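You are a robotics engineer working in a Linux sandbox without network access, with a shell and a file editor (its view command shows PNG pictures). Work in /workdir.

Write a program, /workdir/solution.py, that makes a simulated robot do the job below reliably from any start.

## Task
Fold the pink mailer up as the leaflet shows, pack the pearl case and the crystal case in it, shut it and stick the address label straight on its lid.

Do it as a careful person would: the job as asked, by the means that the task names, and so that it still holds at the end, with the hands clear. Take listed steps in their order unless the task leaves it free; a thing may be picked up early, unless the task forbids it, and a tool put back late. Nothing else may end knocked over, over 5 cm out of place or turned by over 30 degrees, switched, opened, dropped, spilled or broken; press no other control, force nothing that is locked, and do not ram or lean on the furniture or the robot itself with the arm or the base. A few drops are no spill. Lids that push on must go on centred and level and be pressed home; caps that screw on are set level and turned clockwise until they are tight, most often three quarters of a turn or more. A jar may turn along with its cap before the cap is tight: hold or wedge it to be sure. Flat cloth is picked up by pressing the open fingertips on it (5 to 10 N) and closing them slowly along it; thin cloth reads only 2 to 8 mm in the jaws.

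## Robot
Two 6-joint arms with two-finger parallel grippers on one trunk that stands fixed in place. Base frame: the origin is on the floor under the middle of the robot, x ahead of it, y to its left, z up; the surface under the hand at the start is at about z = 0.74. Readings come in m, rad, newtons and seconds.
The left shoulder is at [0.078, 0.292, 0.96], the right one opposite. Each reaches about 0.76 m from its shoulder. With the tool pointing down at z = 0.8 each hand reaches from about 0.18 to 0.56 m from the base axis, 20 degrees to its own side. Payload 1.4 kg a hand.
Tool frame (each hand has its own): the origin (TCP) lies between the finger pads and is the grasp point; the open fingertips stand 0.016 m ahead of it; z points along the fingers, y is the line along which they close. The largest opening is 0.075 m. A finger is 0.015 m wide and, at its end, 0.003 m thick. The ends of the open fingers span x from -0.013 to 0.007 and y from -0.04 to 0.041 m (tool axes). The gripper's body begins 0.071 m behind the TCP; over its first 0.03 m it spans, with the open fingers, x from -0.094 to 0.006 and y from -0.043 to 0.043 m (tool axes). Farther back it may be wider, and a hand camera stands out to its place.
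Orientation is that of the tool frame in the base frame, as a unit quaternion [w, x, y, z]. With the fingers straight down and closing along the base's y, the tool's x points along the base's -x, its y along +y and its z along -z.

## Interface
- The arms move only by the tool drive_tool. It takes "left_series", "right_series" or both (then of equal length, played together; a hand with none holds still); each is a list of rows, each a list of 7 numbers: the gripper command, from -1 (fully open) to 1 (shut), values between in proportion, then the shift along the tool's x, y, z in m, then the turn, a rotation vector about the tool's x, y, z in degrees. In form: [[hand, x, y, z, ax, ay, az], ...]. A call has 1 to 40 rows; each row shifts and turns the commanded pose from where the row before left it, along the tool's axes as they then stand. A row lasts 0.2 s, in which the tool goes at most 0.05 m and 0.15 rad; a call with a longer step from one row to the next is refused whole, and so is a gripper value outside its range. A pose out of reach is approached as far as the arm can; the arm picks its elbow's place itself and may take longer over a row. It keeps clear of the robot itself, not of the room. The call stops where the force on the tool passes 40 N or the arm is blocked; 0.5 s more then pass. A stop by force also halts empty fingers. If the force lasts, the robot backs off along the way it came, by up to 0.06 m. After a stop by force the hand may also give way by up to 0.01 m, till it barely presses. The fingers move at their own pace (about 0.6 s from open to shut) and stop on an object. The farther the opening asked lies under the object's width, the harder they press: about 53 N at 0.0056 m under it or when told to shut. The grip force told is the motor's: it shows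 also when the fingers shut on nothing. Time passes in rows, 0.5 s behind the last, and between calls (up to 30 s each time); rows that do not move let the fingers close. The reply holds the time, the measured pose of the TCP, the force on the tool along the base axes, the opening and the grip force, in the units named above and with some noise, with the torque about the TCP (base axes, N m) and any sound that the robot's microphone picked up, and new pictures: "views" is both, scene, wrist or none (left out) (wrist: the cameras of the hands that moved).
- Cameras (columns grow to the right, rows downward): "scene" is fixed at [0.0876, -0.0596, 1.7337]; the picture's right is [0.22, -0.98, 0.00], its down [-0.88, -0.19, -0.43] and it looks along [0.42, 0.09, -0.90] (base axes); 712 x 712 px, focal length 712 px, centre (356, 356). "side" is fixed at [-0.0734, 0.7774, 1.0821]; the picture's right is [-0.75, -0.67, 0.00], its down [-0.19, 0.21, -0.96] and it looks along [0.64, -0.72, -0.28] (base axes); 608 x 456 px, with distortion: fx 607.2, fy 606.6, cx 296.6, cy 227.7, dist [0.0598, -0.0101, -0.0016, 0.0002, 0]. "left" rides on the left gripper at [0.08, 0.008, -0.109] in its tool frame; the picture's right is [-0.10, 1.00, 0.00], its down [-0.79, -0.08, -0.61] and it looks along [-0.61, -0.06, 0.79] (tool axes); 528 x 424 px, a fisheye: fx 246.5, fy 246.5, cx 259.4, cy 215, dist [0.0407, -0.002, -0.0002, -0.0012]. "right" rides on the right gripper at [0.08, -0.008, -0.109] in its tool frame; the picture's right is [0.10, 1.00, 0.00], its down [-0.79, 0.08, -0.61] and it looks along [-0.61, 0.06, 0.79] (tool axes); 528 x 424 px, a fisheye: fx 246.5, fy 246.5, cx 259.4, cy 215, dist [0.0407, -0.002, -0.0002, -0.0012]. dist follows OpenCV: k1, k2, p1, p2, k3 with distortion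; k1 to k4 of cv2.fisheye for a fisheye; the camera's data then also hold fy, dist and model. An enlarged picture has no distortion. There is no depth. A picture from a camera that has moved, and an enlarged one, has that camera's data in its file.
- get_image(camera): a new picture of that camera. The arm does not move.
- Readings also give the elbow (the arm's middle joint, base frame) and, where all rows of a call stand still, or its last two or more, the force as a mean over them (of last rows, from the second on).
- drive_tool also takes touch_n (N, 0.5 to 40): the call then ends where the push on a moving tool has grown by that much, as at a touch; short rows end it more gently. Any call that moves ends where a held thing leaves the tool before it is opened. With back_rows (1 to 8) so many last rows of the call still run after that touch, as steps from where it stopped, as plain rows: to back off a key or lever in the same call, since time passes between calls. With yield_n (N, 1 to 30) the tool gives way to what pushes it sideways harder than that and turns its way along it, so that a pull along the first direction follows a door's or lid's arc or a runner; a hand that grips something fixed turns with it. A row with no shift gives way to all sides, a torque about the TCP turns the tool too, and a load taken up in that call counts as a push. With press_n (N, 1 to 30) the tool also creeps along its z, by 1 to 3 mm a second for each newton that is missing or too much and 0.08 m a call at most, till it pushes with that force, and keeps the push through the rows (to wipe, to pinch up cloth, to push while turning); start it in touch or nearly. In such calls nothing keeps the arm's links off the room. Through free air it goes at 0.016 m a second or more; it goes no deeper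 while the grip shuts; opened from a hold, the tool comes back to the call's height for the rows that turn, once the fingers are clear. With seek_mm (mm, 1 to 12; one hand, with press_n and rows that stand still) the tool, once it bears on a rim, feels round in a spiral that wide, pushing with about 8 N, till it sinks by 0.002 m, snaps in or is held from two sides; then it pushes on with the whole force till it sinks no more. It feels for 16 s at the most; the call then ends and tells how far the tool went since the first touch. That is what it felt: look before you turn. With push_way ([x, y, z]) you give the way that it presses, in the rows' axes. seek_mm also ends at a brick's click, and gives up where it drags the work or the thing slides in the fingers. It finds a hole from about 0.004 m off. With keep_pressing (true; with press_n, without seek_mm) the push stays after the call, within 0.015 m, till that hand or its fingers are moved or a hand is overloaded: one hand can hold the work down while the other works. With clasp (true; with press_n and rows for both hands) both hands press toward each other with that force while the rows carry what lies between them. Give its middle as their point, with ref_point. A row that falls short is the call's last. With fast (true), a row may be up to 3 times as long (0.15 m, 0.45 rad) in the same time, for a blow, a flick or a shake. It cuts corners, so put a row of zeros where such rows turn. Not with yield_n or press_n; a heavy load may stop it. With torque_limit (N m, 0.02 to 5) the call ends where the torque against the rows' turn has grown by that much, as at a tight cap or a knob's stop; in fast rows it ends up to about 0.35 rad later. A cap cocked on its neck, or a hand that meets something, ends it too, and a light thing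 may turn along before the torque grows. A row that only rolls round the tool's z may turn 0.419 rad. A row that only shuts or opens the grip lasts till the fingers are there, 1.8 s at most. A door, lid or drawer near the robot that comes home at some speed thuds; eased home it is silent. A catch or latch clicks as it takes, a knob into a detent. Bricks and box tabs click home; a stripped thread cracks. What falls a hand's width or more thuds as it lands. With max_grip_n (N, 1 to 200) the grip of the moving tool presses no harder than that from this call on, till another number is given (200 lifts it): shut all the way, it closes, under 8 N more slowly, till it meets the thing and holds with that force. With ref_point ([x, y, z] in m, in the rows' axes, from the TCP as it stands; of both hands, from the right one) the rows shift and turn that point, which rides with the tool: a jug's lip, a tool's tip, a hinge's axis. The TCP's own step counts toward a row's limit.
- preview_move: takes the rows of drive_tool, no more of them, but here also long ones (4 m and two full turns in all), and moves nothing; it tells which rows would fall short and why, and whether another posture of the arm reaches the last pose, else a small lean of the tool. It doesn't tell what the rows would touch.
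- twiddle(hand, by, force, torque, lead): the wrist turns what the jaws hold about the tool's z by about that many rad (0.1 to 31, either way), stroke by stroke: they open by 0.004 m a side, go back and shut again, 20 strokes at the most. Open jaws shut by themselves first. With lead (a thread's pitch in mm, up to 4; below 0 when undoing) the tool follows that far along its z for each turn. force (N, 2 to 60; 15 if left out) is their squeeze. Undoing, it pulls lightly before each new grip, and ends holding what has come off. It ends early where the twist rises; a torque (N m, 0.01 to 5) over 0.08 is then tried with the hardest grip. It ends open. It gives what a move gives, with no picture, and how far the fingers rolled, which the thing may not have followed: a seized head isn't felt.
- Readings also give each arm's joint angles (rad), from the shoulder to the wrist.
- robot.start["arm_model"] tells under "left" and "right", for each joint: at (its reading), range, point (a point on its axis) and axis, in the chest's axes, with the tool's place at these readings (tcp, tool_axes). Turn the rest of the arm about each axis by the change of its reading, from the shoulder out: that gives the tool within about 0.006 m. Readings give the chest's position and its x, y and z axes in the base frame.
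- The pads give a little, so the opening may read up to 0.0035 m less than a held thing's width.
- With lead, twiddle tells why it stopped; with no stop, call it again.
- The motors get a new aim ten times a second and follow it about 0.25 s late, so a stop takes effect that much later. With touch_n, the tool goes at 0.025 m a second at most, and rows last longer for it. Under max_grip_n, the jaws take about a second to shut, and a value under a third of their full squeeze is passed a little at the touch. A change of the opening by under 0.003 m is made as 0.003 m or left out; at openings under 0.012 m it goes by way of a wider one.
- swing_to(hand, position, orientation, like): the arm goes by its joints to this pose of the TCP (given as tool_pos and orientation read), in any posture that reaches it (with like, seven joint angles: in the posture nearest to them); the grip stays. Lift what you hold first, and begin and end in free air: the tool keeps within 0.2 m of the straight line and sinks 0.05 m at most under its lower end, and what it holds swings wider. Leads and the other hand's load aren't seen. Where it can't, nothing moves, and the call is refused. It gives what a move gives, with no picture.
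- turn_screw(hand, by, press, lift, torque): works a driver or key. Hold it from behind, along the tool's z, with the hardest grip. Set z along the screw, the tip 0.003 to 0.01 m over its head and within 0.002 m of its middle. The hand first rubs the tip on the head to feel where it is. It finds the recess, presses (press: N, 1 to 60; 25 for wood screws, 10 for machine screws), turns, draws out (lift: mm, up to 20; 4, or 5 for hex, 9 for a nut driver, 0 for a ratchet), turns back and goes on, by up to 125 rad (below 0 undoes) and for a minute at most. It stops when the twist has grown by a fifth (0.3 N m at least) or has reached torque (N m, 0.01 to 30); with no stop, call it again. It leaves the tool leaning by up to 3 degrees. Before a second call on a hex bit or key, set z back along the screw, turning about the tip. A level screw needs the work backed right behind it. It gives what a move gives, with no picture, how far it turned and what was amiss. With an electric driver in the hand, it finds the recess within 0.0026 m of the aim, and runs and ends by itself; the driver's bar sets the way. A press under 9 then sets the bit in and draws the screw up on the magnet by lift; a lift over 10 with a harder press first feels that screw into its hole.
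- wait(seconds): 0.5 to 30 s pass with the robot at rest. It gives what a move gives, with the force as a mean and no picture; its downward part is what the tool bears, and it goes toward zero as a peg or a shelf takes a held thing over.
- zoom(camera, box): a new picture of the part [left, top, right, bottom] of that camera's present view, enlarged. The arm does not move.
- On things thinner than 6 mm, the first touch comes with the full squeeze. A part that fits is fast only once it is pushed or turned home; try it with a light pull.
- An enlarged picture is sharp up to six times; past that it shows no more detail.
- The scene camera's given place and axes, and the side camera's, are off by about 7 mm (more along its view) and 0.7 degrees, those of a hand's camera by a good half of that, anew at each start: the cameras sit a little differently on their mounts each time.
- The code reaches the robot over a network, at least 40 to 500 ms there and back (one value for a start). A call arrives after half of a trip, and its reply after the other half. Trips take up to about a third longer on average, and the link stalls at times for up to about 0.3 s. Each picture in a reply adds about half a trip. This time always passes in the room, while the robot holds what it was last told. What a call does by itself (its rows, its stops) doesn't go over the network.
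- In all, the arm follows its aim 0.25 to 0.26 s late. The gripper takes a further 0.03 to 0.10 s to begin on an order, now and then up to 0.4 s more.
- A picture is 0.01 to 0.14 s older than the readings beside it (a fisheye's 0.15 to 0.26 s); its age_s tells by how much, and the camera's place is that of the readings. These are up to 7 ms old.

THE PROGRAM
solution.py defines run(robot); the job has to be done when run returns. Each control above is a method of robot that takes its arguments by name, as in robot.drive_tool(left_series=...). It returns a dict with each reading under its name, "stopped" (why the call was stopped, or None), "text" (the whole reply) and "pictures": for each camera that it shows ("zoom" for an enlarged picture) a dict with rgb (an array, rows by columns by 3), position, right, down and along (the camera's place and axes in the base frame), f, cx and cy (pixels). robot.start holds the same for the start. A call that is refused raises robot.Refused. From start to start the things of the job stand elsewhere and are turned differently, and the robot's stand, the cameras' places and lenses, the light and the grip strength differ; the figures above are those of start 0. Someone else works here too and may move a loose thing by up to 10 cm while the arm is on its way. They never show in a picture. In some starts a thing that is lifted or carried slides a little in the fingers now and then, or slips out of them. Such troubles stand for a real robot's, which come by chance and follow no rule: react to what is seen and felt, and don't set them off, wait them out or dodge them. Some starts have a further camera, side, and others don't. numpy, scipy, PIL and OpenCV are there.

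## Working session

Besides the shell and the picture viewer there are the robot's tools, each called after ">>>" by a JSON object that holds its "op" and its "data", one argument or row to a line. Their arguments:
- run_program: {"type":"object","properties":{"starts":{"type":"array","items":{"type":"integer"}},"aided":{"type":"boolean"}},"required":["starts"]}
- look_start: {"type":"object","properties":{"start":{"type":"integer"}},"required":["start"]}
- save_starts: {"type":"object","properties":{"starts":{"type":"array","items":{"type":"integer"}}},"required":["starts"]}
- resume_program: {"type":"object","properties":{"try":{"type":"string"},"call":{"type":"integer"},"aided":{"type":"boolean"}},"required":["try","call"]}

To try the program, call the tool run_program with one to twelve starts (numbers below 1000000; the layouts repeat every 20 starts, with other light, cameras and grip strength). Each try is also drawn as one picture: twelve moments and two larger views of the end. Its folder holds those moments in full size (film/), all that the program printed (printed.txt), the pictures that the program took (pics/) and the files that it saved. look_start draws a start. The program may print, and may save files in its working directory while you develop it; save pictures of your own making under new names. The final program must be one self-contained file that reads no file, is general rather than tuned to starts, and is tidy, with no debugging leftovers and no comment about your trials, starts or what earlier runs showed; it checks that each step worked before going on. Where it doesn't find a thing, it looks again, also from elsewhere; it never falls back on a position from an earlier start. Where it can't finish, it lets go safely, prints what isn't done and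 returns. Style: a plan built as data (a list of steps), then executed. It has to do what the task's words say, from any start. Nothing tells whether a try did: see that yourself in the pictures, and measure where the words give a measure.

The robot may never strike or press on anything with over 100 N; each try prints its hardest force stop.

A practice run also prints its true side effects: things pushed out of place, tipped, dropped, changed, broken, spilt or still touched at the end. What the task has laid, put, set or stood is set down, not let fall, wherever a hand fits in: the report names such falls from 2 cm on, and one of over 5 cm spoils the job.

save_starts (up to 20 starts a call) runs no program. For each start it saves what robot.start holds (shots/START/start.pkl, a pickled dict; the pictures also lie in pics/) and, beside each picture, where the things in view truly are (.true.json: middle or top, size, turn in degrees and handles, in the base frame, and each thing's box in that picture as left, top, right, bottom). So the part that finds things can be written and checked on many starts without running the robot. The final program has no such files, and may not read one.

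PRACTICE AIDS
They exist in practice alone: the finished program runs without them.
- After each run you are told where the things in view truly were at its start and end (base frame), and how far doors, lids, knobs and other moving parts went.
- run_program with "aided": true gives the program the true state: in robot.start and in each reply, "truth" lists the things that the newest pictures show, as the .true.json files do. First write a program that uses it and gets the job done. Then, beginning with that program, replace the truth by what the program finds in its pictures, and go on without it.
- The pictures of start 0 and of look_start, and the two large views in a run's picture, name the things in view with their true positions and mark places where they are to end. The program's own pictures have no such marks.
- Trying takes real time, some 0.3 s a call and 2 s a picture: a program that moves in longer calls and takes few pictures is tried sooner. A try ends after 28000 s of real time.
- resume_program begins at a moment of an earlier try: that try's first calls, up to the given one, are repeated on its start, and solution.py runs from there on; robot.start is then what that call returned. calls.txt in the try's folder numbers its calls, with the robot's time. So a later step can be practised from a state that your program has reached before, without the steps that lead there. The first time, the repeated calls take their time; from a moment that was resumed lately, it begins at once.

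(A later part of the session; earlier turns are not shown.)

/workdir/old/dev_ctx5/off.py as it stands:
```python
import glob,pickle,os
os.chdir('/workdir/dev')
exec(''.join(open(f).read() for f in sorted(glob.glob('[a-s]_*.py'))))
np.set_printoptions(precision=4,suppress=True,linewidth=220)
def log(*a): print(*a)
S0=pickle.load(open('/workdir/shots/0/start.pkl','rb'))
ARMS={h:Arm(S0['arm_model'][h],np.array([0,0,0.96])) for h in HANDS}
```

```bash
cd /workdir/dev; W=175 ./seg 073_start21 490 533; ls /workdir/runs/073_start21*/ /workdir/runs/073_start21*/film
```

```text
[492] look 338,-1,-89 d1,0,-0 e6,-13,-2.6 q0.92 
[494] gR -0.6,0.6,0.0 q0.76
[498] . r L -43,-52,23 e -1,2,-2 F 1.0,0.2,1.8 g2 | R 89,77,21 e -0,-1,-0 F -0.4,1.9,0.1 g27  | box -13,-6,1 2 t0 
[499] . r L -43,-52,23 e -2,2,-2 F 0.5,0.5,2.7 g2 | R 89,77,22 e -0,-1,0 F -0.4,-0.9,0.4 g2  | box -13,-6,1 3 t0 rbe=90
[500] . r L -43,-52,23 e -2,2,-2 F 0.5,0.1,1.6 g2 | R 92,41,32 e 2,-3,-1 F 1.0,-1.9,6.1 g2  | box -13,-6,1 3 t0 b=66
[502] . r L -43,-52,23 e -2,2,-2 F 0.9,0.7,3.4 g2 | R 90,59,32 e 0,-2,-1 F 0.3,-0.1,0.4 g2  | box -14,-6,1 3 t0 b=35
[503] . r L -43,-52,23 e -2,2,-2 F -0.2,0.4,1.8 g2 | R 90,58,91 e 1,-3,-1 F -2.0,1.2,-0.6 g20  | box -14,-6,1 3 t0 b=33
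[507] look 339,0,-88 d0,1,0 e7,-13,-2.5 q0.88 b=33
[507] === step 13 lock the left side wall cpu 79
[507] room [  0.339   0.    -88.462] -> [  0.38   0.   -90.  ] rating 14
[508] . l L -44,-12,23 e -2,-1,-2 F 0.9,-0.5,1.6 g2  | box -14,33,1 0 t0 b=30
[511] look 378,1,-90 d-2,1,-0 e7,-14,-2.0 q0.89 
[513] gR -1.1,0.6,0.0 q0.82
[515] . r L -43,-52,23 e -2,-2,-2 F -0.3,-0.6,3.3 g2 | R 89,64,32 e -0,0,0 F -0.2,-0.1,-0.1 g26  | box -14,-7,1 2 t0 
[516] . r L -43,-52,23 e -2,-1,-2 F -0.0,0.4,3.3 g2 | R 89,63,31 e -0,-1,-0 F -2.0,2.6,1.3 g2  | box -14,-7,1 2 t0 
[517] . r L -43,-52,23 e -2,-1,-2 F 0.8,-0.4,3.6 g2 | R 90,30,25 e 1,-1,-1 F 1.1,-3.5,9.3 g2  | box -15,-5,1 3 t0 b=91 rbe=91
[518] . r L -43,-52,23 e -2,-1,-2 F 0.1,0.1,4.8 g2 | R 90,29,25 e 1,-1,-1 F -1.7,0.7,4.8 g2  | box -14,-5,1 3 t0 
[519] . l L -41,-53,95 e 1,0,0 F 0.1,0.2,0.1 g24 | R 90,29,24 e 1,-1,-2 F 0.0,-0.2,7.6 g2 apart 22 | box -14,-5,1 3 t0 
[521] . r R 99,31,24 e 0,-2,-2 F 0.1,-1.4,9.0 g2  | box -14,-5,2 3 t1 rbe=64
[524] look 378,1,-89 d1,0,1 e5,-14,-2.0 q0.85 b=91 li=28 rbe=67
[526] gL -1.7,-0.4,0.0 q0.73
[527] . l R 100,29,24 e 0,-2,-2 F 0.8,-0.3,7.6 g2 | L -210,0,7 e 0,0,0 F -0.1,0.0,1.0 g0  | box -14,-5,2 2 t1 
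[528] . l R 100,29,24 e 0,-2,-2 F -0.6,0.2,7.2 g2 | L -96,0,60 e -1,0,1 F -0.6,-0.3,0.9 g53  | box -14,-6,2 3 t1 li=81 lo=61 lt=11
[529] . l R 100,29,24 e 0,-2,-2 F 0.3,-1.3,7.4 g2 | L -83,1,51 e -2,1,5 F -0.4,0.1,1.3 g45  | box -14,-6,1 3 t0 lo=79
[530] . -77.1,2.8,36.1 e 1.9,2.8,6.1 r 0.9,-1.3,0.2 F 0,-1,1 g33 box -14.5,-6.2,1.0 3.0 o 90.5 t 9.7 i 115.9 sum 125.6 ears 96.1 93.3 f 88.4 b 91.6
[531] . -78.9,2.5,31.3 e 2.7,2.5,4.2 r 0.7,-0.8,0.1 F -0,0,2 g24 box -14.5,-6.2,1.0 3.0 o 90.5 t 10.0 i 136.2 sum 146.2 ears 93.7 93.9 f 88.4 b 91.6
[532] . -81.4,1.5,31.3 e 4.0,1.5,3.9 r 0.4,-1.0,-0.0 F -0,-1,-0 g15 box -13.5,-6.2,2.0 3.0 o 90.5 t 25.0 i 135.5 sum 160.5 ears 90.1 90.1 f 88.4 b 91.6
[533] . -83.9,2.5,29.7 e 4.6,2.5,3.7 r 0.7,-1.4,0.0 F -0,-0,2 g12 box -13.5,-6.2,1.0 3.0 o 90.5 t 34.2 i 132.2 sum 166.4 ears 90.2 90.2 f 88.4 b 91.6
/workdir/runs/073_start21/:
calls.txt
ck_01.pkl
ck_02.pkl
ck_03.pkl
ck_04.pkl
ck_05.pkl
ck_06.pkl
ck_07.pkl
ck_08.pkl
ck_09.pkl
ck_10.pkl
ck_11.pkl
ck_12.pkl
ck_13.pkl
film
film.png
log.txt
looks.pkl
pics
printed.txt
solution.py

/workdir/runs/073_start21/film:
00_0s.png
01_72s.png
02_112s.png
03_224s.png
04_440s.png
05_676s.png
06_842s.png
07_1136s.png
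08_1204s.png
09_1262s.png
10_1291s.png
11_1311s.png
```

```bash
cd /workdir/runs; for r in 073*; do echo $r; grep -h "look " $r/log.txt | awk '{print $5}' | head -40 | awk 'NR%4==1' | tr '\n' ' '; echo; done; head -12 073_start21/log.txt | cut -c1-200; cat /workdir/dev/d_cal.py
```

```text
073_start21
look e4,-12,-1.6 e6,-11,-1.8 e5,-11,-1.6 e6,-13,-2.6 e6,-13,-2.1 e6,-12,-2.0 e5,-13,-1.7 e6,-13,-2.6 e51,-23,4.5 
073_start28
look e-0,5,1.4 e-1,4,0.8 e-1,3,1.3 e-1,4,1.3 e-1,4,1.5 e-1,5,0.8 
073_start31
look e-8,-3,-0.8 e-7,-4,-1.1 e-7,-4,-1.2 e-7,-5,-0.8 e-7,-4,-0.8 e-7,-4,-0.7 e-6,-7,-0.9 e-6,-6,-0.9 e-6,-6,-0.4 
073_start33
look e1,6,2.4 e3,7,2.6 e1,8,2.3 e1,6,2.8 e1,8,2.8 e2,8,2.4 e2,8,2.8 e0,8,2.6 e2,9,2.5 
073_start36
look e5,6,2.1 e4,7,2.5 e4,8,2.7 e4,9,2.6 e4,8,1.8 e4,9,2.4 e3,9,1.7 e3,9,2.5 
073_start37
look e-0,1,0.0 e0,1,0.0 e-1,-0,-0.0 e-0,0,-0.2 e-0,0,-0.2 
[0] === step 0 measure the arms against the mailer cpu 1
[4] blank scene [   0.3488   -0.1227 -109.1615] 0.8519046939554669
[44] calibration [   0.3612   -0.1426 -111.2437] [0.9 0.5 3.  4.1 1.  0.9 0.5 0.3 0.6 1.7 1.9 2.6 0.8 0.4] [5, 5] [array([-1.4, -0.9,  0. ,  3.7, -1.4, -3.3]), array([-1.4, -0.2, -0.7, -0.6, -1.9, -0.
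[45] camera scene 348 [ 0.0062 -0.0297  0.0007]
[46] camera side 182 [ 0.0283 -0.0146 -0.0002]
[46] === step 1 look round cpu 3
[61]   at cryst n12 e6,-23,-3.0 q0.97
[61]   at label n12 e-12,-17,-1.4 q0.91
[61]   at pearl n12 e9,-19,-2.1 q0.97
[67]   look 361,-142,-111 d-0,0,0 e0,-13,-2.2 q0.88 
[67] === step 2 loosen the left inner wall cpu 10
[67]   room [   0.361   -0.142 -111.241] -> [   0.32   -0.02 -108.  ] rating 14


# ---------------------------------------------------------------- calibration on the blank

TRUNK_PITCH = -0.019
NAIL = np.array([0.006, 0.0016, -0.0003])   # the fingertip's corner that a hand camera sees, from TIP
SURVEY = [  # ahead, toward the hand's own side, height, body, tilt, lean
    (0.00, 0.08, 0.10, 0, 0, 0), (0.04, 0.00, 0.09, 45, 25, 90), (0.06, -0.10, 0.09, 10, 30, 150),
    (-0.05, -0.08, 0.10, -50, 20, 60), (0.07, 0.03, 0.09, -80, 30, 180), (0.04, 0.10, 0.11, -20, 20, -140),
    (0.00, 0.10, 0.09, 40, 15, -70)]


def parked(hand):
    return Aim(np.array([0.30, SIGN[hand] * 0.43, 0.95]), DOWN, OPENING)


def nail_pixel(view):
    """Where the dark finger that enters an enlarged picture from below ends."""
    red = cv2.GaussianBlur(view.rgb[..., 0], (0, 0), 1.5)
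    height, width = red.shape
    ground = np.median(red[:height // 4])
    finger = np.percentile(red[-height // 8:], 10)
    _, labels = cv2.connectedComponents((red < (ground + finger) / 2).astype(np.uint8))
    found = np.bincount(labels[-1], minlength=2)[1:]
    if not found.any() or np.percentile(red[:height // 3], 2) < 1.4 * finger + 15:
        return None
    rows, columns = np.nonzero(labels == found.argmax() + 1)
    top = rows.min()
    end = columns[rows == top + int(view.focal[0] * 0.005)]
    if top < 5 or not 0.008 < (np.ptp(end) + 1) / view.focal[0] < 0.045:
        return None
    return np.array([end.mean() + 0.5, top])


def sight_nails(rig, hand):
    """Rays from the hand's camera to the corners of its fingertips: (point in the tool frame, ray in the camera's)."""
    gap, rays = rig.gap(hand), []
    for side in ((-1, 1) if gap > 0.01 else (0,)):
        corner = NAIL * [1, side, 1] + [0, side * gap / 2, 0]
        tip, axes = rig.where(hand)
        close = rig.see(hand, tip + axes @ (corner - [0, 0, 0.002]), 24)
        pixel = nail_pixel(close)
        if pixel is not None:
            rays.append((corner, rig.camera(hand)[1].T @ close.axes @ unit(np.r_[(pixel - close.centre) / close.focal, 1])))
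    return rays


def sight_blank(rig, hand, pose):
    """The arm's posture as read, and its camera's pose in the blank's frame as seen."""
    view = rig.see(hand)
    if fit_to_blank(view, pose) < 70:
        return None
    origin, axes = placed(pose)
    return hand, rig.posture(hand), axes.T @ (view.position - origin), axes.T @ view.axes


def solve_calibration(rig, sights, nails, pose, doubt):
    """Fit the arms' errors, the cameras' mounts and the blank's pose to the sights. Returns the pose and each misfit."""
    columns = {h: [np.array(c) for c in zip(*(sight[1:] for sight in sights if sight[0] == h))] for h in HANDS}
    spread = np.r_[np.tile([0.03, 0.015, 0.02, 0.05, 0.04, 0.07] + [0.004] * 3 + [0.005] * 3 + [0.004, 0.006], 2),
                   doubt, doubt, 0.6 * doubt]

    def unpack(x):
        for i, hand in enumerate(HANDS):
            arm, own = rig.arms[hand], x[14 * i:14 * i + 14]
            arm.offsets, arm.lean = own[:6], rot([own[12], own[13] + TRUNK_PITCH, 0])
            arm.mount = (arm.stated[0] + own[6:9], rot(own[9:12]) @ arm.stated[1])
        return pose + x[28:] * [1, 1, 57.3]

    def misfit(x):
        origin, axes = placed(unpack(x))
        errors, rays = [], []
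        for hand, (postures, positions, cameras) in columns.items():
            arm = rig.arms[hand]
            tips, tools = arm.pose_at(postures)
            seen = axes @ cameras @ arm.mount[1].T
            errors.append(np.c_[(origin + positions @ axes.T - seen @ arm.mount[0] - tips) / 0.0007,
                                rotvec(seen @ tools.transpose(0, 2, 1)) / 0.002])
            rays += [(unit((corner - arm.mount[0]) @ arm.mount[1]) - ray) / 0.0015 for corner, ray in nails[hand]]
        return np.concatenate([np.vstack(errors).ravel(), *rays, x / spread])

    fit = least_squares(misfit, np.zeros(31), loss='soft_l1', f_scale=1.5, x_scale=0.01)
    return unpack(fit.x), np.linalg.norm(fit.fun[:6 * len(sights)].reshape(-1, 6)[:, :3], axis=1) * 0.0007


def calibrate(rig):
    """Show the blank to both hand cameras from several postures and learn how far the readings are off. Returns its pose."""
    rig.travel({h: rig.direct(h, parked(h)) for h in HANDS}, rest=3)
    for camera in ('scene', 'left', 'right', 'scene'):
        view = rig.see(camera)
        pose, share = find_blank(view)
        if share < 0.3:
            continue
        pose, _, share = find_card([view], pose, dict.fromkeys(CREASES, 0.0))
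        log('blank', camera, pose, share)
        middle = np.clip(pose[:2] + 0.05 * heading(pose[2] + 90)[:2], [0.33, -0.05], [0.38, 0.05])
        sights, nails = [], {h: [] for h in HANDS}
        for hand in HANDS:
            side = SIGN[hand]
            for i, (ahead, aside, height, body, tilt, lean) in enumerate(SURVEY):
                tip = np.array([middle[0] + ahead, middle[1] + side * aside, TABLE + height])
                goal = Aim(tip, stance(side * body, tilt, side * lean), OPENING * (i != 1))
                rig.travel({hand: rig.direct(hand, goal)}, rest=3)
                sights.append(sight_blank(rig, hand, pose))
                if len(nails[hand]) < 5:
                    nails[hand] += sight_nails(rig, hand)
            rig.travel({hand: rig.direct(hand, parked(hand))})
        sights = [sight for sight in sights if sight]
        if min(sum(sight[0] == h for sight in sights) for h in HANDS) < 5:
            continue
        pose, misfit = solve_calibration(rig, sights, nails, pose, 0.009 if camera == 'scene' and share > 0.5 else 0.06)
        log('calibration', pose, np.round(misfit * 1000, 1), [len(nails[h]) for h in HANDS], [np.degrees(a.offsets).round(1) for a in rig.arms.values()])
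        if np.sort(misfit)[-2] < 0.003:
            for h in HANDS:
                rig.aim[h] = Aim(*rig.arms[h].pose_at(rig.arms[h].posture(*rig.command[h])), OPENING, FREE)
            for name in set(rig.lenses) - set(HANDS):
                fix_camera(rig, name, pose)
            return pose
    raise Trouble('the flat mailer was not found')


def fix_camera(rig, name, pose):
    """Find a fixed camera's true pose from where it shows the blank."""
    view = rig.see(name, in_room(pose, np.c_[OUTLINE, 0 * OUTLINE[:, 0]]), 25)
    if view:
        position, axes = view.position, view.axes
        count = fit_to_blank(view, pose, (45, 30, 20, 12, 8, 5, 3, 3, 2))
        log('camera', name, count, view.position - position)
        if count > 90 and np.linalg.norm(view.position - position) < 0.06:
            rig.fixed[name] = (view.position, view.axes @ axes.T)
```

```bash
cd /workdir/runs; for r in 073_start33 073_start36 073_start31; do echo $r; awk '/step 13/,/step 15/' $r/log.txt | grep -v "^.*!!" | awk '/g[LR] /{print; n=0} {n++} n>=3 && n<=9' | sed 's/\]  */] /' | cut -c1-150 | tail -32 | grep -v look; done 2>/dev/null | head -80
```

```text
073_start33
[400] gR -1.3,1.0,0.0 q0.83
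[405] . r L -42,-53,24 e -0,-4,-1 F -0.7,-1.2,10.4 g2 | R 89,64,30 e -1,-1,-1 F -1.0,1.7,-0.1 g2  | box 9,-3,1 -3 t0 
[406] . r L -42,-53,24 e -0,-4,-1 F -2.1,-1.3,10.5 g2 | R 91,30,25 e 2,-1,-1 F 0.6,2.8,1.8 g2  | box 10,-3,3 -3 t2 b=88 f=87
[407] . r L -42,-54,24 e -0,-5,-1 F -2.5,-1.4,13.0 g2 | R 93,26,21 e 4,-5,-5 F -0.1,3.7,0.9 g2  | box 11,-5,2 -4 t0 b=90 f=86
[408] . l L -42,-64,95 e 0,-3,1 F -0.3,-0.1,-1.3 g24 | R 94,25,21 e 4,-6,-5 F 0.2,1.1,4.5 g2 apart 20 | box 11,-5,1 -4 t0 f=84
[410] . r R 103,27,20 e 4,-6,-6 F 0.1,0.6,3.9 g2  | box 11,-6,1 -5 t0 rbe=62
[415] gL -2.3,2.4,0.0 q0.68
[417] . l R 99,34,20 e 5,-6,-6 F -0.0,1.0,4.1 g2 | L -94,1,62 e 0,1,4 F -0.3,-0.9,2.5 g53  | box 8,-2,1 -2 t0 li=55 lo=79 lt=11
[418] . -78.8,1.4,51.5 e 2.8,1.4,5.0 r 0.6,-1.0,-0.5 F -1,0,1 g44 box 8.3,-1.6,1.0 -1.7 o 87.2 t 13.7 i 71.4 sum 85.1 ears 97.3 93.8 f 83.6 b 89.9
[419] . -75.8,2.9,32.9 e 3.3,2.9,2.9 r 0.5,-1.1,-0.1 F -1,-1,1 g34 box 9.3,-1.6,1.0 -1.7 o 89.9 t 9.6 i 121.5 sum 131.1 ears 96.7 93.8 f 83.6 b 89.9
[420] . -78.1,1.4,29.8 e 3.5,1.4,2.7 r 0.5,-0.9,0.1 F 1,-0,2 g23 box 9.3,-2.6,1.0 -1.7 o 90.4 t 10.7 i 138.5 sum 149.2 ears 89.8 91.3 f 83.6 b 89.9
[422] . -83.0,0.4,29.0 e 2.5,0.4,1.5 r 0.2,-0.8,-0.1 F 1,-0,1 g15 box 9.3,-2.6,1.0 -0.7 o 90.4 t 32.9 i 130.9 sum 163.8 ears 89.9 90.8 f 83.6 b 89.9
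[423] . -85.5,0.9,28.1 e 3.0,0.9,2.1 r 0.3,-0.9,0.2 F 0,1,1 g9 box 9.3,-2.6,1.0 -0.7 o 90.5 t 48.1 i 126.9 sum 175.0 ears 90.0 90.1 f 83.6 b 89.9
[425] . -82.7,-1.8,39.9 e 1.4,-1.8,-2.1 r -0.3,-0.2,-0.0 F -0,-0,-1 g14 box 8.3,-2.6,2.0 -0.7 o 89.6 t 41.3 i 121.5 sum 162.8 ears 89.4 89.5 f 83.6 b 
[445] gL 1.2,-1.3,0.0 q0.87
[447] . l L -43,-52,24 e -1,1,-1 F 1.2,-0.4,-0.3 g2  | box 9,-3,1 -2 t0 
[448] . l L -44,-54,24 e -2,-1,-1 F -1.2,0.7,4.0 g2  | box 9,-3,1 -2 t0 
[449] . l L -57,-61,24 e -0,-1,-1 F 1.7,-0.7,3.8 g2  | box -9,-8,1 2 t0 
[450] . l L -43,-54,95 e -1,0,-0 F 0.7,0.2,-0.2 g24  | box 11,-6,1 -3 t0 
[457] gR 0.3,-2.1,0.0 q0.82
[459] . r R 117,-0,68 e 1,-0,-2 F -0.6,-0.8,-1.3 g44  | box 2,-1,1 -3 t0 rfe=94
[462] gL -1.1,-0.2,0.0 q0.67
[465] gR -5.9,-3.5,0.0 q0.74
[467] . r L -78,-4,53 e -3,-4,-5 F 0.1,-2.0,10.2 g40 | R 93,1,60 e -1,1,1 F -0.1,-0.4,2.3 g53  | box 1,-1,1 -3 t0 ri=66 ro=73 rt=12
[468] . 79.7,2.2,49.8 e -1.8,2.2,3.4 r 0.7,0.8,0.1 F 1,0,2 g44 box 1.4,-1.1,1.0 -2.8 o 85.7 t 11.3 i 74.7 sum 86.0 ears 93.5 96.3 f 88.7 b 90.2
[469] . 77.8,5.2,32.4 e -1.2,5.2,2.4 r 1.0,1.2,-0.1 F 0,-0,2 g33 box 1.4,-1.1,1.0 -2.8 o 90.5 t 9.9 i 119.1 sum 129.0 ears 93.6 96.3 f 88.7 b 90.2
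[470] . 80.9,3.7,29.8 e -0.8,3.7,2.7 r 1.0,0.2,-0.5 F 2,-1,1 g24 box 1.4,-1.1,1.0 -2.8 o 89.7 t 9.1 i 137.2 sum 146.3 ears 91.6 92.3 f 88.7 b 90.2
[472] . 84.5,2.4,29.4 e -1.0,2.4,1.9 r 0.9,0.2,0.2 F 0,1,2 g14 box 0.4,-2.1,1.0 -3.8 o 90.5 t 31.8 i 132.3 sum 164.1 ears 90.0 90.0 f 88.7 b 90.2
[473] . 86.3,2.5,28.3 e -2.2,2.5,2.3 r 0.9,0.3,-0.2 F 1,-1,3 g10 box 0.4,-2.1,1.0 -3.8 o 90.6 t 43.5 i 128.8 sum 172.3 ears 90.2 90.2 f 88.7 b 90.2
[475] . 84.3,2.0,41.0 e -0.8,2.0,-1.0 r 0.1,0.0,-0.1 F -1,1,-2 g14 box 0.4,-2.1,4.0 -3.8 o 89.7 t 40.4 i 122.6 sum 163.0 ears 89.5 89.5 f 88.7 b 90.2
073_start36
[323] gR -0.3,0.7,0.0 q0.83
[328] . r L -43,-53,23 e -1,-0,-2 F 0.6,-0.3,6.8 g2 | R 88,64,31 e -1,-1,-1 F -0.4,-0.3,0.0 g2  | box 10,-5,1 -2 t0 
[329] . r L -43,-54,23 e -1,-1,-2 F -0.2,-0.2,7.1 g2 | R 91,27,24 e 1,-4,-2 F -0.0,1.1,1.6 g2  | box 10,-6,2 -3 t1 b=89
[330] . r L -42,-54,23 e -1,-1,-2 F -1.6,-0.3,8.4 g2 | R 92,25,22 e 3,-6,-4 F -0.7,3.3,3.4 g2  | box 11,-7,1 -4 t0 
[331] . l L -42,-58,92 e -0,1,-3 F -0.1,1.0,-1.2 g24 | R 92,25,22 e 3,-6,-4 F 0.3,0.0,4.0 g2 apart 21 | box 11,-7,1 -4 t0 
[333] . r R 103,26,21 e 4,-7,-5 F 1.4,-1.9,7.1 g2  | box 11,-7,1 -4 t0 rbe=62
[338] gL -1.2,-1.8,0.0 q0.74
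[340] . l R 99,33,21 e 4,-7,-5 F 0.5,-0.9,4.0 g2 | L -93,0,59 e 1,0,-0 F -1.2,-1.1,2.7 g53  | box 8,-4,1 -2 t0 li=70 lo=74 lt=12
[341] . -79.5,1.9,49.0 e 2.0,1.9,2.5 r 0.9,-0.7,-0.4 F -2,0,2 g44 box 8.3,-3.9,1.0 -1.8 o 87.3 t 10.1 i 81.3 sum 91.4 ears 95.1 94.5 f 85.1 b 89.7
[342] . -77.9,4.4,31.1 e 1.1,4.4,1.1 r 1.0,-0.3,0.3 F -0,1,1 g33 box 9.3,-3.9,1.0 -1.8 o 87.8 t 8.8 i 125.6 sum 134.4 ears 91.4 94.8 f 85.1 b 89.7
[343] . -79.9,3.0,27.7 e 1.7,3.0,0.6 r 0.9,-0.5,0.4 F -1,0,1 g24 box 10.4,-4.9,1.0 -1.8 o 90.2 t 9.1 i 140.2 sum 149.3 ears 89.7 89.8 f 85.1 b 89.7
[345] . -83.8,0.5,27.4 e 1.7,0.5,-0.1 r -0.1,-0.5,0.1 F 1,0,-1 g14 box 10.4,-5.9,2.0 0.2 o 90.4 t 34.2 i 131.2 sum 165.4 ears 89.9 90.0 f 85.1 b 89.7
[346] . -85.3,0.6,26.9 e 3.2,0.6,0.9 r 0.3,-0.8,0.2 F 1,1,-0 g10 box 10.4,-5.9,1.0 0.2 o 90.5 t 44.8 i 128.0 sum 172.8 ears 90.0 90.1 f 85.1 b 89.7
[348] . -85.0,-1.2,39.7 e 0.6,-1.2,-2.3 r -0.3,-0.3,0.0 F 1,-0,-2 g14 box 9.4,-5.9,2.0 0.2 o 89.7 t 39.5 i 123.3 sum 162.8 ears 89.5 89.5 f 85.1 b 89.
[368] gL -1.8,-2.4,0.0 q0.86
[370] . l L -42,-52,26 e 0,0,1 F 0.4,1.9,1.3 g2  | box 10,-5,1 -2 t0 f=89
[371] . l L -43,-53,25 e -1,-0,0 F -0.3,0.5,10.0 g2  | box 10,-5,1 -2 t0 
[372] . l L -56,-55,26 e 3,2,1 F 1.8,1.7,5.9 g2  | box -9,-3,2 2 t1 
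[373] . l L -42,-54,94 e -0,-1,-1 F -0.2,1.2,-1.7 g24  | box 13,-4,1 -3 t0 
[380] gR 0.6,-1.1,0.0 q0.86
[382] . r R 116,-0,69 e -0,-0,-1 F -0.9,1.4,0.6 g44  | box 5,-3,1 -2 t0 rbe=93
[385] gL -5.1,-0.1,0.0 q0.84
[388] gR -3.3,-2.7,0.0 q0.68
[390] . r L -75,-3,54 e -0,-3,-4 F -0.3,1.1,11.3 g40 | R 96,0,61 e 1,0,2 F 0.7,-0.2,1.7 g53  | box 5,-3,1 -2 t0 ri=67 ro=68 rt=12
[391] . 80.6,1.3,50.8 e -1.0,1.3,4.4 r 0.8,0.6,0.4 F 1,0,1 g44 box 4.6,-3.2,1.0 -2.4 o 83.4 t 10.8 i 75.7 sum 86.5 ears 96.7 93.1 f 89.1 b 90.0
[392] . 76.8,3.7,33.8 e -2.2,3.7,3.8 r 0.7,1.1,-0.2 F 1,1,-0 g34 box 4.6,-3.2,1.0 -2.4 o 90.3 t 10.5 i 115.1 sum 125.6 ears 96.7 93.2 f 89.1 b 90.0
[393] . 78.3,3.5,31.0 e -3.3,3.5,3.9 r 0.7,1.2,0.0 F 0,-1,2 g24 box 1.6,-3.3,1.0 -3.4 o 88.7 t 12.8 i 131.6 sum 144.4 ears 89.4 89.4 f 89.1 b 90.0
[395] . 80.2,3.6,30.8 e -5.3,3.6,3.3 r 1.0,1.3,-0.1 F -1,1,2 g15 box 0.6,-3.3,1.0 -3.4 o 90.5 t 23.9 i 135.9 sum 159.8 ears 90.0 90.0 f 89.1 b 90.0
[396] . 82.4,4.6,30.2 e -6.1,4.6,4.2 r 1.1,1.3,-0.1 F -1,0,5 g12 box 0.6,-3.3,1.0 -3.4 o 90.5 t 33.4 i 132.4 sum 165.8 ears 90.1 90.1 f 89.1 b 90.0
[398] . 78.8,1.9,41.8 e -2.9,1.9,-0.2 r 0.3,0.8,-0.1 F -1,0,-2 g14 box 0.7,-4.3,5.0 -3.4 o 89.9 t 35.3 i 126.8 sum 162.1 ears 89.5 89.5 f 89.1 b 90.0
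073_start31
[560] . l L -43,-52,25 e -1,1,-0 F 0.1,-0.1,1.1 g2  | box -6,2,1 2 t0 f=89
[561] . l L -43,-52,24 e -1,0,-1 F -1.0,1.7,7.5 g2  | box -6,2,1 1 t0 
[562] . l L 56,-43,24 e -2,-1,-1 F -4.2,0.7,10.9 g2  | box 88,18,1 8 t0 
[563] . l L -42,-55,92 e 0,-2,-3 F -1.0,0.1,-0.2 g24  | box -6,3,1 1 t0 
[570] gR 1.0,-2.7,0.0 q0.62
[572] . r R 116,-0,70 e -0,-0,0 F 0.1,-0.8,0.1 g45  | box -14,5,1 -0 t0 rbe=94
[575] gL -6.1,-2.4,0.0 q0.72
[578] gR -6.0,-8.1,0.0 q0.66
[588] gR 1.0,-3.5,0.0 q0.65
[590] . r R 115,-0,70 e -1,-0,-0 F -0.1,-0.2,-1.4 g44  | box -14,7,1 0 t0 rbe=94
[593] gL -5.6,-1.2,0.0 q0.72
[596] gR -6.6,-7.4,0.0 q0.69
[604] room [  0.367   0.156 -90.936] -> [  0.37   0.14 -90.  ] rating 14
[606] gL 0.6,-3.7,0.0 q0.79
[608] . l L -41,-50,24 e 1,1,-1 F 0.9,-0.1,0.7 g2  | box -6,5,1 1 t0 f=91
[609] . l L -41,-51,23 e 1,1,-2 F -0.6,0.3,7.2 g2  | box -6,5,1 1 t0 
[610] . l L -26,-50,23 e -0,-1,-2 F -2.3,-0.7,9.7 g2  | box 8,7,1 2 t0 
```

```bash
cd /workdir/dev; W=130 ./seg 073_start36 346 360 | cut -c1-125; echo; W=130 ./seg 073_start36 396 410| cut -c1-125; cat x_lock.py
```

```text
[346] . -85.3,0.6,26.9 e 3.2,0.6,0.9 r 0.3,-0.8,0.2 F 1,1,-0 g10 box 10.4,-5.9,1.0 0.2 o 90.5 t 44.8 i 128.0 sum 172.8 ears 9
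[348] . -85.0,-1.2,39.7 e 0.6,-1.2,-2.3 r -0.3,-0.3,0.0 F 1,-0,-2 g14 box 9.4,-5.9,2.0 0.2 o 89.7 t 39.5 i 123.3 sum 162.8 ea
[349] . -85.3,-2.7,46.6 e -1.5,-2.3,-1.2 r -0.4,0.4,0.5 F -1,0,-1 g30 box 8.4,-5.9,2.0 0.2 o 88.7 t 37.1 i 117.6 sum 154.7 ea
[350] . -82.7,4.5,50.5 e -1.5,0.4,0.3 r 0.1,0.2,0.5 F 1,0,1 g48 box 7.3,-3.0,1.0 -1.8 o 89.9 t 40.0 i 105.9 sum 145.9 ears 90
[351] . -81.0,6.3,48.2 e -3.3,-2.7,-2.5 r -1.1,-0.2,1.2 F -0,-0,6 g51 box 6.2,-1.0,1.0 -3.8 o 90.4 t 49.7 i 102.7 sum 152.4 e
[352] . -81.2,6.7,44.8 e -0.1,-0.0,-1.7 r -0.1,-0.4,-0.0 F -1,-1,5 g58 box 6.2,-1.0,1.0 -3.8 o 90.3 t 51.3 i 112.8 sum 164.1 
[353] . -83.3,6.6,43.7 e 3.2,0.3,-2.0 r 0.5,-1.5,1.3 F 1,1,3 g58 box 6.2,-1.0,1.0 -3.8 o 90.5 t 56.3 i 122.7 sum 179.0 ears 9
[354] !! ['heard: click, click']
[354] . -84.3,5.5,39.5 e 2.1,-0.8,-5.1 r -0.3,-1.2,0.7 F 0,1,9 g58 box 6.2,-1.0,1.0 -3.8 o 90.0 t 84.6 i 95.9 sum 180.5 ears 
[355] . -82.0,6.1,44.6 e -0.8,-0.7,-0.2 r -0.4,0.4,-0.1 F -0,-0,-1 g58 box 6.2,-1.0,1.0 -3.8 o 89.5 t 83.2 i 95.9 sum 179.1 e
[356] . -76.4,6.9,86.3 e 0.5,-0.2,-1.1 r -0.1,0.3,-0.0 F -1,0,-0 g58 box 6.2,-1.0,1.0 -3.8 o 89.5 t 83.2 i 96.0 sum 179.2 ear
[359] . -249.8,-25.4,200.5 e -0.6,0.6,0.5 r 0.1,0.1,-0.1 F -0,-1,-1 g75 box 8.3,-1.9,1.0 -4.8 o 89.5 t 83.2 i 96.0 sum 179.2 
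[360] . -249.7,-25.4,200.5 e -0.5,0.7,0.5 r 0.1,0.1,-0.1 F -0,-2,0 g75 box 8.3,-1.9,1.0 -4.8 o 89.5 t 83.2 i 96.0 sum 179.2 e

[396] . 82.4,4.6,30.2 e -6.1,4.6,4.2 r 1.1,1.3,-0.1 F -1,0,5 g12 box 0.6,-3.3,1.0 -3.4 o 90.5 t 33.4 i 132.4 sum 165.8 ears 9
[398] . 78.8,1.9,41.8 e -2.9,1.9,-0.2 r 0.3,0.8,-0.1 F -1,0,-2 g14 box 0.7,-4.3,5.0 -3.4 o 89.9 t 35.3 i 126.8 sum 162.1 ears
[399] . 80.3,-0.1,48.0 e 0.4,0.3,0.2 r 0.3,0.1,-0.5 F -0,1,-0 g30 box 0.7,-4.3,2.0 -3.4 o 88.0 t 30.1 i 117.9 sum 148.0 ears 
[400] . 76.2,3.6,50.9 e -1.2,-0.5,0.6 r 0.2,0.1,-0.1 F 0,-1,1 g48 box -0.3,-4.3,1.0 -3.4 o 86.0 t 32.7 i 106.7 sum 139.4 ears
[401] . 75.3,5.4,48.7 e 1.5,-3.6,-2.0 r -0.7,0.0,-0.2 F -0,-0,4 g51 box -0.3,-4.3,1.0 -3.4 o 88.2 t 36.9 i 114.6 sum 151.5 ea
[402] . 74.5,6.3,45.1 e -2.7,-0.4,-1.4 r 0.2,0.9,0.4 F -0,-1,4 g58 box -0.3,-4.3,1.0 -3.4 o 89.8 t 40.5 i 123.9 sum 164.4 ear
[403] . 75.3,6.7,43.4 e -7.2,0.4,-2.2 r 0.5,2.6,-0.9 F -1,1,3 g58 box -0.3,-4.3,1.0 -3.4 o 90.5 t 50.6 i 125.4 sum 176.0 ears
[404] . 77.0,5.4,40.4 e -5.6,-0.9,-4.3 r 0.3,1.9,0.0 F -2,-1,10 g59 box -0.3,-4.3,1.0 -3.4 o 90.0 t 64.9 i 114.2 sum 179.1 ea
[405] !! ['heard: click, click']
[405] . 77.4,4.8,37.4 e -5.1,-1.5,-7.2 r -0.0,1.6,0.5 F -3,-1,17 g59 box -0.3,-4.3,1.0 -3.4 o 89.6 t 87.5 i 93.0 sum 180.5 ea
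[406] . 77.7,6.2,44.4 e 0.4,-0.6,-0.4 r 0.0,-0.5,0.2 F -0,-0,-1 g58 box -0.3,-4.3,1.0 -3.4 o 89.5 t 86.2 i 93.0 sum 179.2 ear
[407] . 73.9,6.5,86.9 e 0.9,-0.6,-0.5 r 0.0,-0.6,0.5 F -0,1,-1 g58 box -0.3,-5.3,1.0 -3.4 o 89.5 t 86.2 i 93.0 sum 179.2 ears
[410] . 251.1,-16.2,200.1 e 0.9,0.3,0.1 r 0.3,-0.3,0.0 F 0,-1,-1 g75 box -0.3,-5.3,1.0 -3.4 o 89.5 t 86.2 i 93.0 sum 179.2 ea

_both=both
def both(job,tag=''):
    A=tang(0); s='left' if STEP[0]==13 else 'right'
    if STEP[0] not in (13,14) or A[s+' outer']<80: return _both(job,tag)
    o,a=placed(job.poses['mailer']); m=_P[0].T['mailer']; f=lambda v,n=0:','.join(f'{x:.{n}f}' for x in v)
    p,R=job.rig.where(s)
    log('   .',f"{f(a.T@(p-o)*1000,1)} e {f(a.T@(p-job.rig.aim[s].tip)*1000,1)} r {f(np.degrees(a.T@rotvec(R@job.rig.aim[s].axes.T)),1)} F {f(a.T@job.rig.force(s))} g{job.rig.gap(s)*1000:.0f} box {f(a.T@(np.array(m['centre'])-o)*1000,1)} {wrap(m['yaw']-job.poses['mailer'][2]):.1f}",
        f"o {A[s+' outer']:.1f} t {A[s+' top']:.1f} i {A[s+' inner']:.1f} sum {A[s+' top']+A[s+' inner']:.1f} ears {A[s+' front ear']:.1f} {A[s+' back ear']:.1f} f {A['front']:.1f} b {A['back']:.1f}")
```

```bash
cd /workdir/runs; for r in $(ls -d 0[5-7]* ); do c=$(grep -h "\] calibration" $r/log.txt 2>/dev/null | head -1 | sed 's/.*calibration \[[^]]*\] //; s/\] .*/]/'); [ -n "$c" ] && echo "${r#*_} $(grep -h ' look [0-9]' $r/log.txt | head -1 | awk '{print $5}') $c"; done | sort -u -k1,1 | cut -c1-120; cat /workdir/dev/c_flat.py | sed -n 40,123p
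```

```text
start1  [0.3 0.8 0.6 2.8 1.7 1.2 0.2 0.7 0.9 2.7 1.5 1.8 0.3 0.3]
start15  [0.4 0.7 2.2 3.  1.4 1.2 0.9 0.7 0.4 1.5 2.9 1.5 0.6 0.9]
start20 e-6,-9,-1.6 [0.5 1.  1.2 1.6 1.7 1.  0.7 0.8 0.3 1.5 3.3 0.7 1.3 0.6]
start21 e0,-13,-2.2 [0.9 0.5 3.  4.1 1.  0.9 0.5 0.3 0.6 1.7 1.9 2.6 0.8 0.4]
start23 e7,8,2.3 [0.6 0.6 1.9 3.2 1.1 1.1 0.7 0.9 0.6 1.4 1.9 1.9 0.8 1.4]
start25 e-0,3,0.2 [0.8 0.5 1.1 1.2 1.8 0.9 0.9 0.7 1.2 2.5 1.2 2.  0.5 0.6]
start26 e3,1,1.5 [0.9 0.6 3.8 3.1 0.8 1.9 0.7 1.  0.5 2.1 1.1 1.8 1.  0.3]
start27 e-3,2,-0.1 [0.4 0.6 1.9 1.2 2.4 0.5 1.1 0.2 0.6 2.  1.5 3.2 0.6 0.6]
start28 e-3,4,1.1 [0.5 1.1 0.9 1.9 2.2 1.4 1.2 0.4 0.8 2.6 4.3 2.2 1.2 0.3]
start29 e-2,-3,-0.2 [0.8 1.  2.  1.3 2.  0.9 0.3 0.4 0.4 2.6 1.8 1.3 0.7 0.5]
start3  [0.6 0.5 2.  2.8 1.3 1.2 0.7 0.3 0.7 1.7 1.6 1.9 0.8 1. ]
start31 e-7,-3,-0.6 [0.6 1.9 0.9 2.1 0.7 0.6 0.4 0.6 1.7 2.3 2.1 0.7 1. ]
start33 e2,10,2.6 [0.3 1.4 2.5 3.  1.3 1.1 0.9 0.7 0.7 2.2 1.7 1.8 1.1 0.6]
start36 e2,10,2.3 [0.7 0.7 1.2 2.1 1.1 0.9 0.8 0.7 0.6 3.  3.  1.4 0.6 0.5]
start37 e-0,1,0.5 [0.7 1.  1.9 2.2 2.8 0.5 0.1 0.4 0.2 2.  3.  2.2 0.2 1.5]
    clear = (x < 0.206) & ~((np.abs(y - 0.054) < 0.0015) & (x < 0.137))
    return points[clear] + CARD * UP, directions[clear]


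def pinkness(rgb):
    """1 on the mailer's card and 0 elsewhere, whatever the light."""
    smooth = cv2.GaussianBlur(rgb.astype(np.float32), (0, 0), 0.7)
    red, green, blue = np.moveaxis(smooth, -1, 0)
    tint = (red + blue - 2 * green) / (red + green + blue + 120)
    card = tint[(red > 110) & (tint > 0.05)]
    level = 0.5 * np.median(card) if card.size > 100 else 0.05
    return np.clip(tint / level - 0.5, 0, 1) * np.clip((red - 55) / 40, 0, 1), smooth


def find_blank(view):
    """The pose of the flat blank that best covers the pink in the picture, and the share that is seen."""
    pink, smooth = pinkness(view.from_above(view.rgb))
    wood = (smooth[..., 0] > 1.2 * smooth[..., 1]) & (smooth[..., 2] < 0.85 * smooth[..., 1])
    score = (pink - 0.15 - wood * (1 - pink)).astype(np.float32)
    best = (-np.inf,)
    for angle in range(-180, 180, 3):
        shape = np.zeros((111, 111), np.float32)
        corners = OUTLINE @ turn(UP, angle)[:2, :2].T / CELL + 55
        cv2.fillPoly(shape, [np.round(corners[:, ::-1] * 16).astype(np.int32)], 1.0, cv2.LINE_8, 4)
        _, top, _, (column, row) = cv2.minMaxLoc(cv2.matchTemplate(score, shape, cv2.TM_CCORR))
        best = max(best, (top / shape.sum(), *GRID[row + 55, column + 55, :2], angle))
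    return np.array(best[1:]), best[0]


def fit_to_blank(view, pose, reaches=(30, 20, 12, 8, 5, 3, 3, 2)):
    """Shift and turn the view's camera till the flat blank's edges fit. Returns how many edge points do."""
    origin, axes = placed(pose)
    points, directions = blank_edges()
    points, directions = origin + points @ axes.T, directions @ axes.T
    pink, smooth = pinkness(view.rgb)
    light = 0.4 * smooth[..., 0] + 0.6 * smooth[..., 2]
    dark = (smooth[..., 0] < 60).astype(np.float32)
    pivot = view.position + view.axes[:, 2] * (view.position[2] - TABLE) * 0.8
    for reach in reaches:
        pixels = view.project(points)
        tangent = unit(view.project(points + 0.001 * directions) - pixels)
        normal = np.c_[-tangent[:, 1], tangent[:, 0]]
        stride = max(0.25, reach / 20)
        k = int(round(max(1.0, reach / 8) / stride))
        offsets = np.arange(-int(reach / stride) - 2 * k, int(reach / stride) + 2 * k + 1) * stride
        lines = pixels[:, None] + offsets[:, None] * normal[:, None]
        p, b, d = (view.sample(image, lines) for image in (pink, light, dark))
        offsets = offsets[2 * k:-2 * k]
        step = (p[:, :-4 * k] + p[:, k:-3 * k] - p[:, 3 * k:-k] - p[:, 4 * k:]) / 2
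        if reach <= 5:
            merit = (b[:, k:-3 * k] - b[:, 3 * k:-k]) / (b[:, :-4 * k] + 20) * (step > 0.25) / 0.08
        else:
            merit = step * (1 - np.maximum(d[:, 4 * k:], d[:, 3 * k:-k])) * (1 - 0.3 * np.abs(offsets) / reach) / 0.4
        miss, good = peaks(merit, offsets)
        good &= view.inside(pixels) & ((points - view.position) @ view.axes[:, 2] > 0.02)
        if good.sum() < 15:
            return 0
        slopes = []
        for nudge in np.eye(6) * 1e-4:
            moved = (points[good] - pivot - nudge[:3]) @ rot(nudge[3:]) + pivot
            slopes.append(((view.project(moved) - pixels[good]) * normal[good]).sum(1) / 1e-4)
        prior = np.diag([2500.0] * 3 + [100.0] * 3) * (10 if reach > 8 else 1)
        change, left = robust_step(np.array(slopes).T, miss[good], max(0.35, reach / 6), prior)
        view.position = pivot + rot(change[3:]) @ (view.position - pivot) + change[:3]
        view.axes = rot(change[3:]) @ view.axes
        pivot = pivot + change[:3]
    return int((np.abs(left) < 0.7).sum())


def peaks(merit, offsets):
    """Where each row of merits is highest, and whether that is a true peak above 1."""
    top = merit.argmax(1)
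    inner = np.clip(top, 1, merit.shape[1] - 2)
    a, b, c = (merit[np.arange(len(top)), inner + i] for i in (-1, 0, 1))
    fine = np.clip(0.5 * (a - c) / (a - 2 * b + c - 1e-9), -1, 1)
    return offsets[inner] + fine * (offsets[1] - offsets[0]), (b > 1) & (top == inner)


def robust_step(slopes, miss, scale, prior, pull=0.0):
    change = np.zeros(slopes.shape[1])
    for widen in (3, 3, 2, 1, 1, 1, 1):
        weight = 1 / (1 + ((miss - slopes @ change) / (scale * widen)) ** 2) ** 2 / scale ** 2
        change = np.linalg.solve(slopes.T @ (slopes * weight[:, None]) + prior, slopes.T @ (weight * miss) + pull)
    return change, miss - slopes @ change
```

```bash
cd /workdir; ls dev/attic | tr '\n' ' '; echo; for r in runs/00* runs/01[0-5]*; do echo -n "$(basename $r):$(ls $r/pics 2>/dev/null | grep -c png):$(ls $r | grep -v -e film -e pics -e calls -e printed -e solution | tr '\n' ',' | cut -c1-40) "; done; echo; ls runs/073_start21/pics | head -30 | tr '\n' ' '; cat runs/073_start21/pics/006_left.json | head -c 900; cat dev/off.py dev/looks.py
```

```text
an1.py an10.py an2.py an3.py an4.py an5.py an6.py an7.py an8.py an9.py cal.pkl e1.py e2.py e3.py e4.py lib0.py mk rect.py s15.pkl t_beam.py t_d.py t_d2.py t_d3.py t_dl.py t_find.py t_fr.py t_kin.py t_lay.py t_leaf.py t_lean.py t_map.py t_n.py t_n2.py t_r2.py t_reach.py t_st.py t_tip.py t_w.py t_wood.py t_wood2.py vis0.py x1.py x10.py x11.py x12.py x2.py x3.py x4.py x5.py x6.py x7.py x8.py x9.py x_base.py x_lib.py.txt x_rec.py 
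002_start0:16: 003_start0:26: 004_start0:9: 005_start0:11: 006_start0:11: 007_start14:79:data.pkl, 007_start15:80:data.pkl, 007_start16:77:data.pkl, 008_start14:13: 009_start15:37:log.txt, 010_start15:109:log.txt, 011_start14:170:cal.pkl,ck_01.pkl,log.txt, 011_start15:171:cal.pkl,ck_01.pkl,log.txt, 011_start16:171:cal.pkl,ck_01.pkl,log.txt, 011_start35:162:cal.pkl,ck_01.pkl,log.txt, 012_start15:43:ck_01.pkl,log.txt, 013_start15:7:ck_02.pkl,ck_03.pkl,ck_04.pkl,ck_05.pkl, 014_start15:7:ck_02.pkl,ck_03.pkl,ck_04.pkl,ck_05.pkl, 015_start15:1:ck_02.pkl,log.txt, 
000_left.json 000_left.png 000_right.json 000_right.png 000_scene.json 000_scene.png 000_side.json 000_side.png 005_scene.json 005_scene.png 007_left.json 007_left.png 008_zoom.json 008_zoom.png 010_zoom.json 010_zoom.png 012_left.json 012_left.png 013_zoom.json 013_zoom.png 016_left.json 016_left.png 017_zoom.json 017_zoom.png 018_zoom.json 018_zoom.png 020_left.json 020_left.png 023_left.json 023_left.png import glob,pickle,os,json
os.chdir('/workdir/dev')
exec(''.join(open(f).read() for f in sorted(glob.glob('[a-s]_*.py'))+['y_dev.py']))
def log(*a): print(*a)
def shot(L):
    S=pickle.load(open(f'/workdir/shots/{L}/start.pkl','rb')); S['truth']=[t for f in glob.glob(f'/workdir/shots/{L}/pics/*.true.json') for t in json.load(open(f))['things']]
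    class R: start=S; Refused=Exception
    _P[0]=Proxy(R); job=Job(_P[0]); job.poses['mailer']=tpose('mailer'); l=job.poses['label']=tpose('address label')
    for n in CASES: job.poses[n]=tpose(n)
    job.room=Room(list(job.rig.lenses.values()),job.poses['mailer'],Block(l+0.0428*heading(l[2]+90),(0.12,0.118,0.075)))
    for a in job.rig.arms.values(): a.lean=rot([0,TRUNK_PITCH,0])
    return job
def ck(run,i):
    d=pickle.load(open(glob.glob(f'/workdir/runs/{run}*')[0]+f'/ck_{i:02d}.pkl','rb')); return restore(d[0],None)
def load(run):
    d=glob.glob(f'/workdir/runs/{run}*')[0]; f=open(d+'/looks.pkl','rb'); out=[]
    while True:
        try: r=pickle.load(f)
        except EOFError: return out
        r['dir']=d; out.append(r)
def views_of(r):
    vs=[]
    for m in r['views']:
        v=make(View,m); v.doubt=0.002 if v.model=='fisheye' else 0.0005; v.rgb=cv2.imread(picfile(r['dir'],m['call']))[...,::-1].copy(); vs.append(v)
    return vs
def tile(ims,cols,size=None,name='m'):
    if size: ims=[cv2.resize(i,None,fx=size/i.shape[1],fy=size/i.shape[1],interpolation=cv2.INTER_AREA) for i in ims]
    W=max(i.shape[1] for i in ims); rows=[]
    for k in range(0,len(ims),cols):
        r=ims[k:k+cols]; R=np.zeros((max(i.shape[0] for i in r),W*cols,3),np.uint8)
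        for j,i in enumerate(r): R[:i.shape[0],j*W:j*W+i.shape[1]]=i
        rows.append(R)
    cv2.imwrite(f'/workdir/view/{name}.png',np.vstack(rows)[...,::-1])
_PF={}
def picfile(d,call):
    if d not in _PF:
        calls=[int(l.split()[0]) for l in open(d+'/calls.txt') if l.split()[-1] in('get_image','zoom')]
        fs=sorted((f for f in glob.glob(d+'/pics/*.png') if not os.path.basename(f).startswith('000')),key=lambda f:int(os.path.basename(f).split('_')[0]))
        _PF[d]=dict(zip(calls[::-1],fs[::-1]))
    return _PF[d][call]
def draw(vs,edges,kind=OF_CARD):
    ims=[]
    for v,e in zip(vs,edges):
        im=v.rgb.copy()
        if len(e.part):
            p=v.project(e.points); m,_=steps_across(v,e,np.linspace(-1,1,3)*0.0008*v.scale(e.points),kind)
            for q,g in zip(p,m.max(1)): cv2.circle(im,tuple(((q-0.5)*4).astype(int).tolist()),4,(0,255,0) if g>1.2 else (0,0,255),-1,cv2.LINE_AA,2)
        ims.append(im)
    return imscat: runs/073_start21/pics/006_left.json: No such file or directory
```

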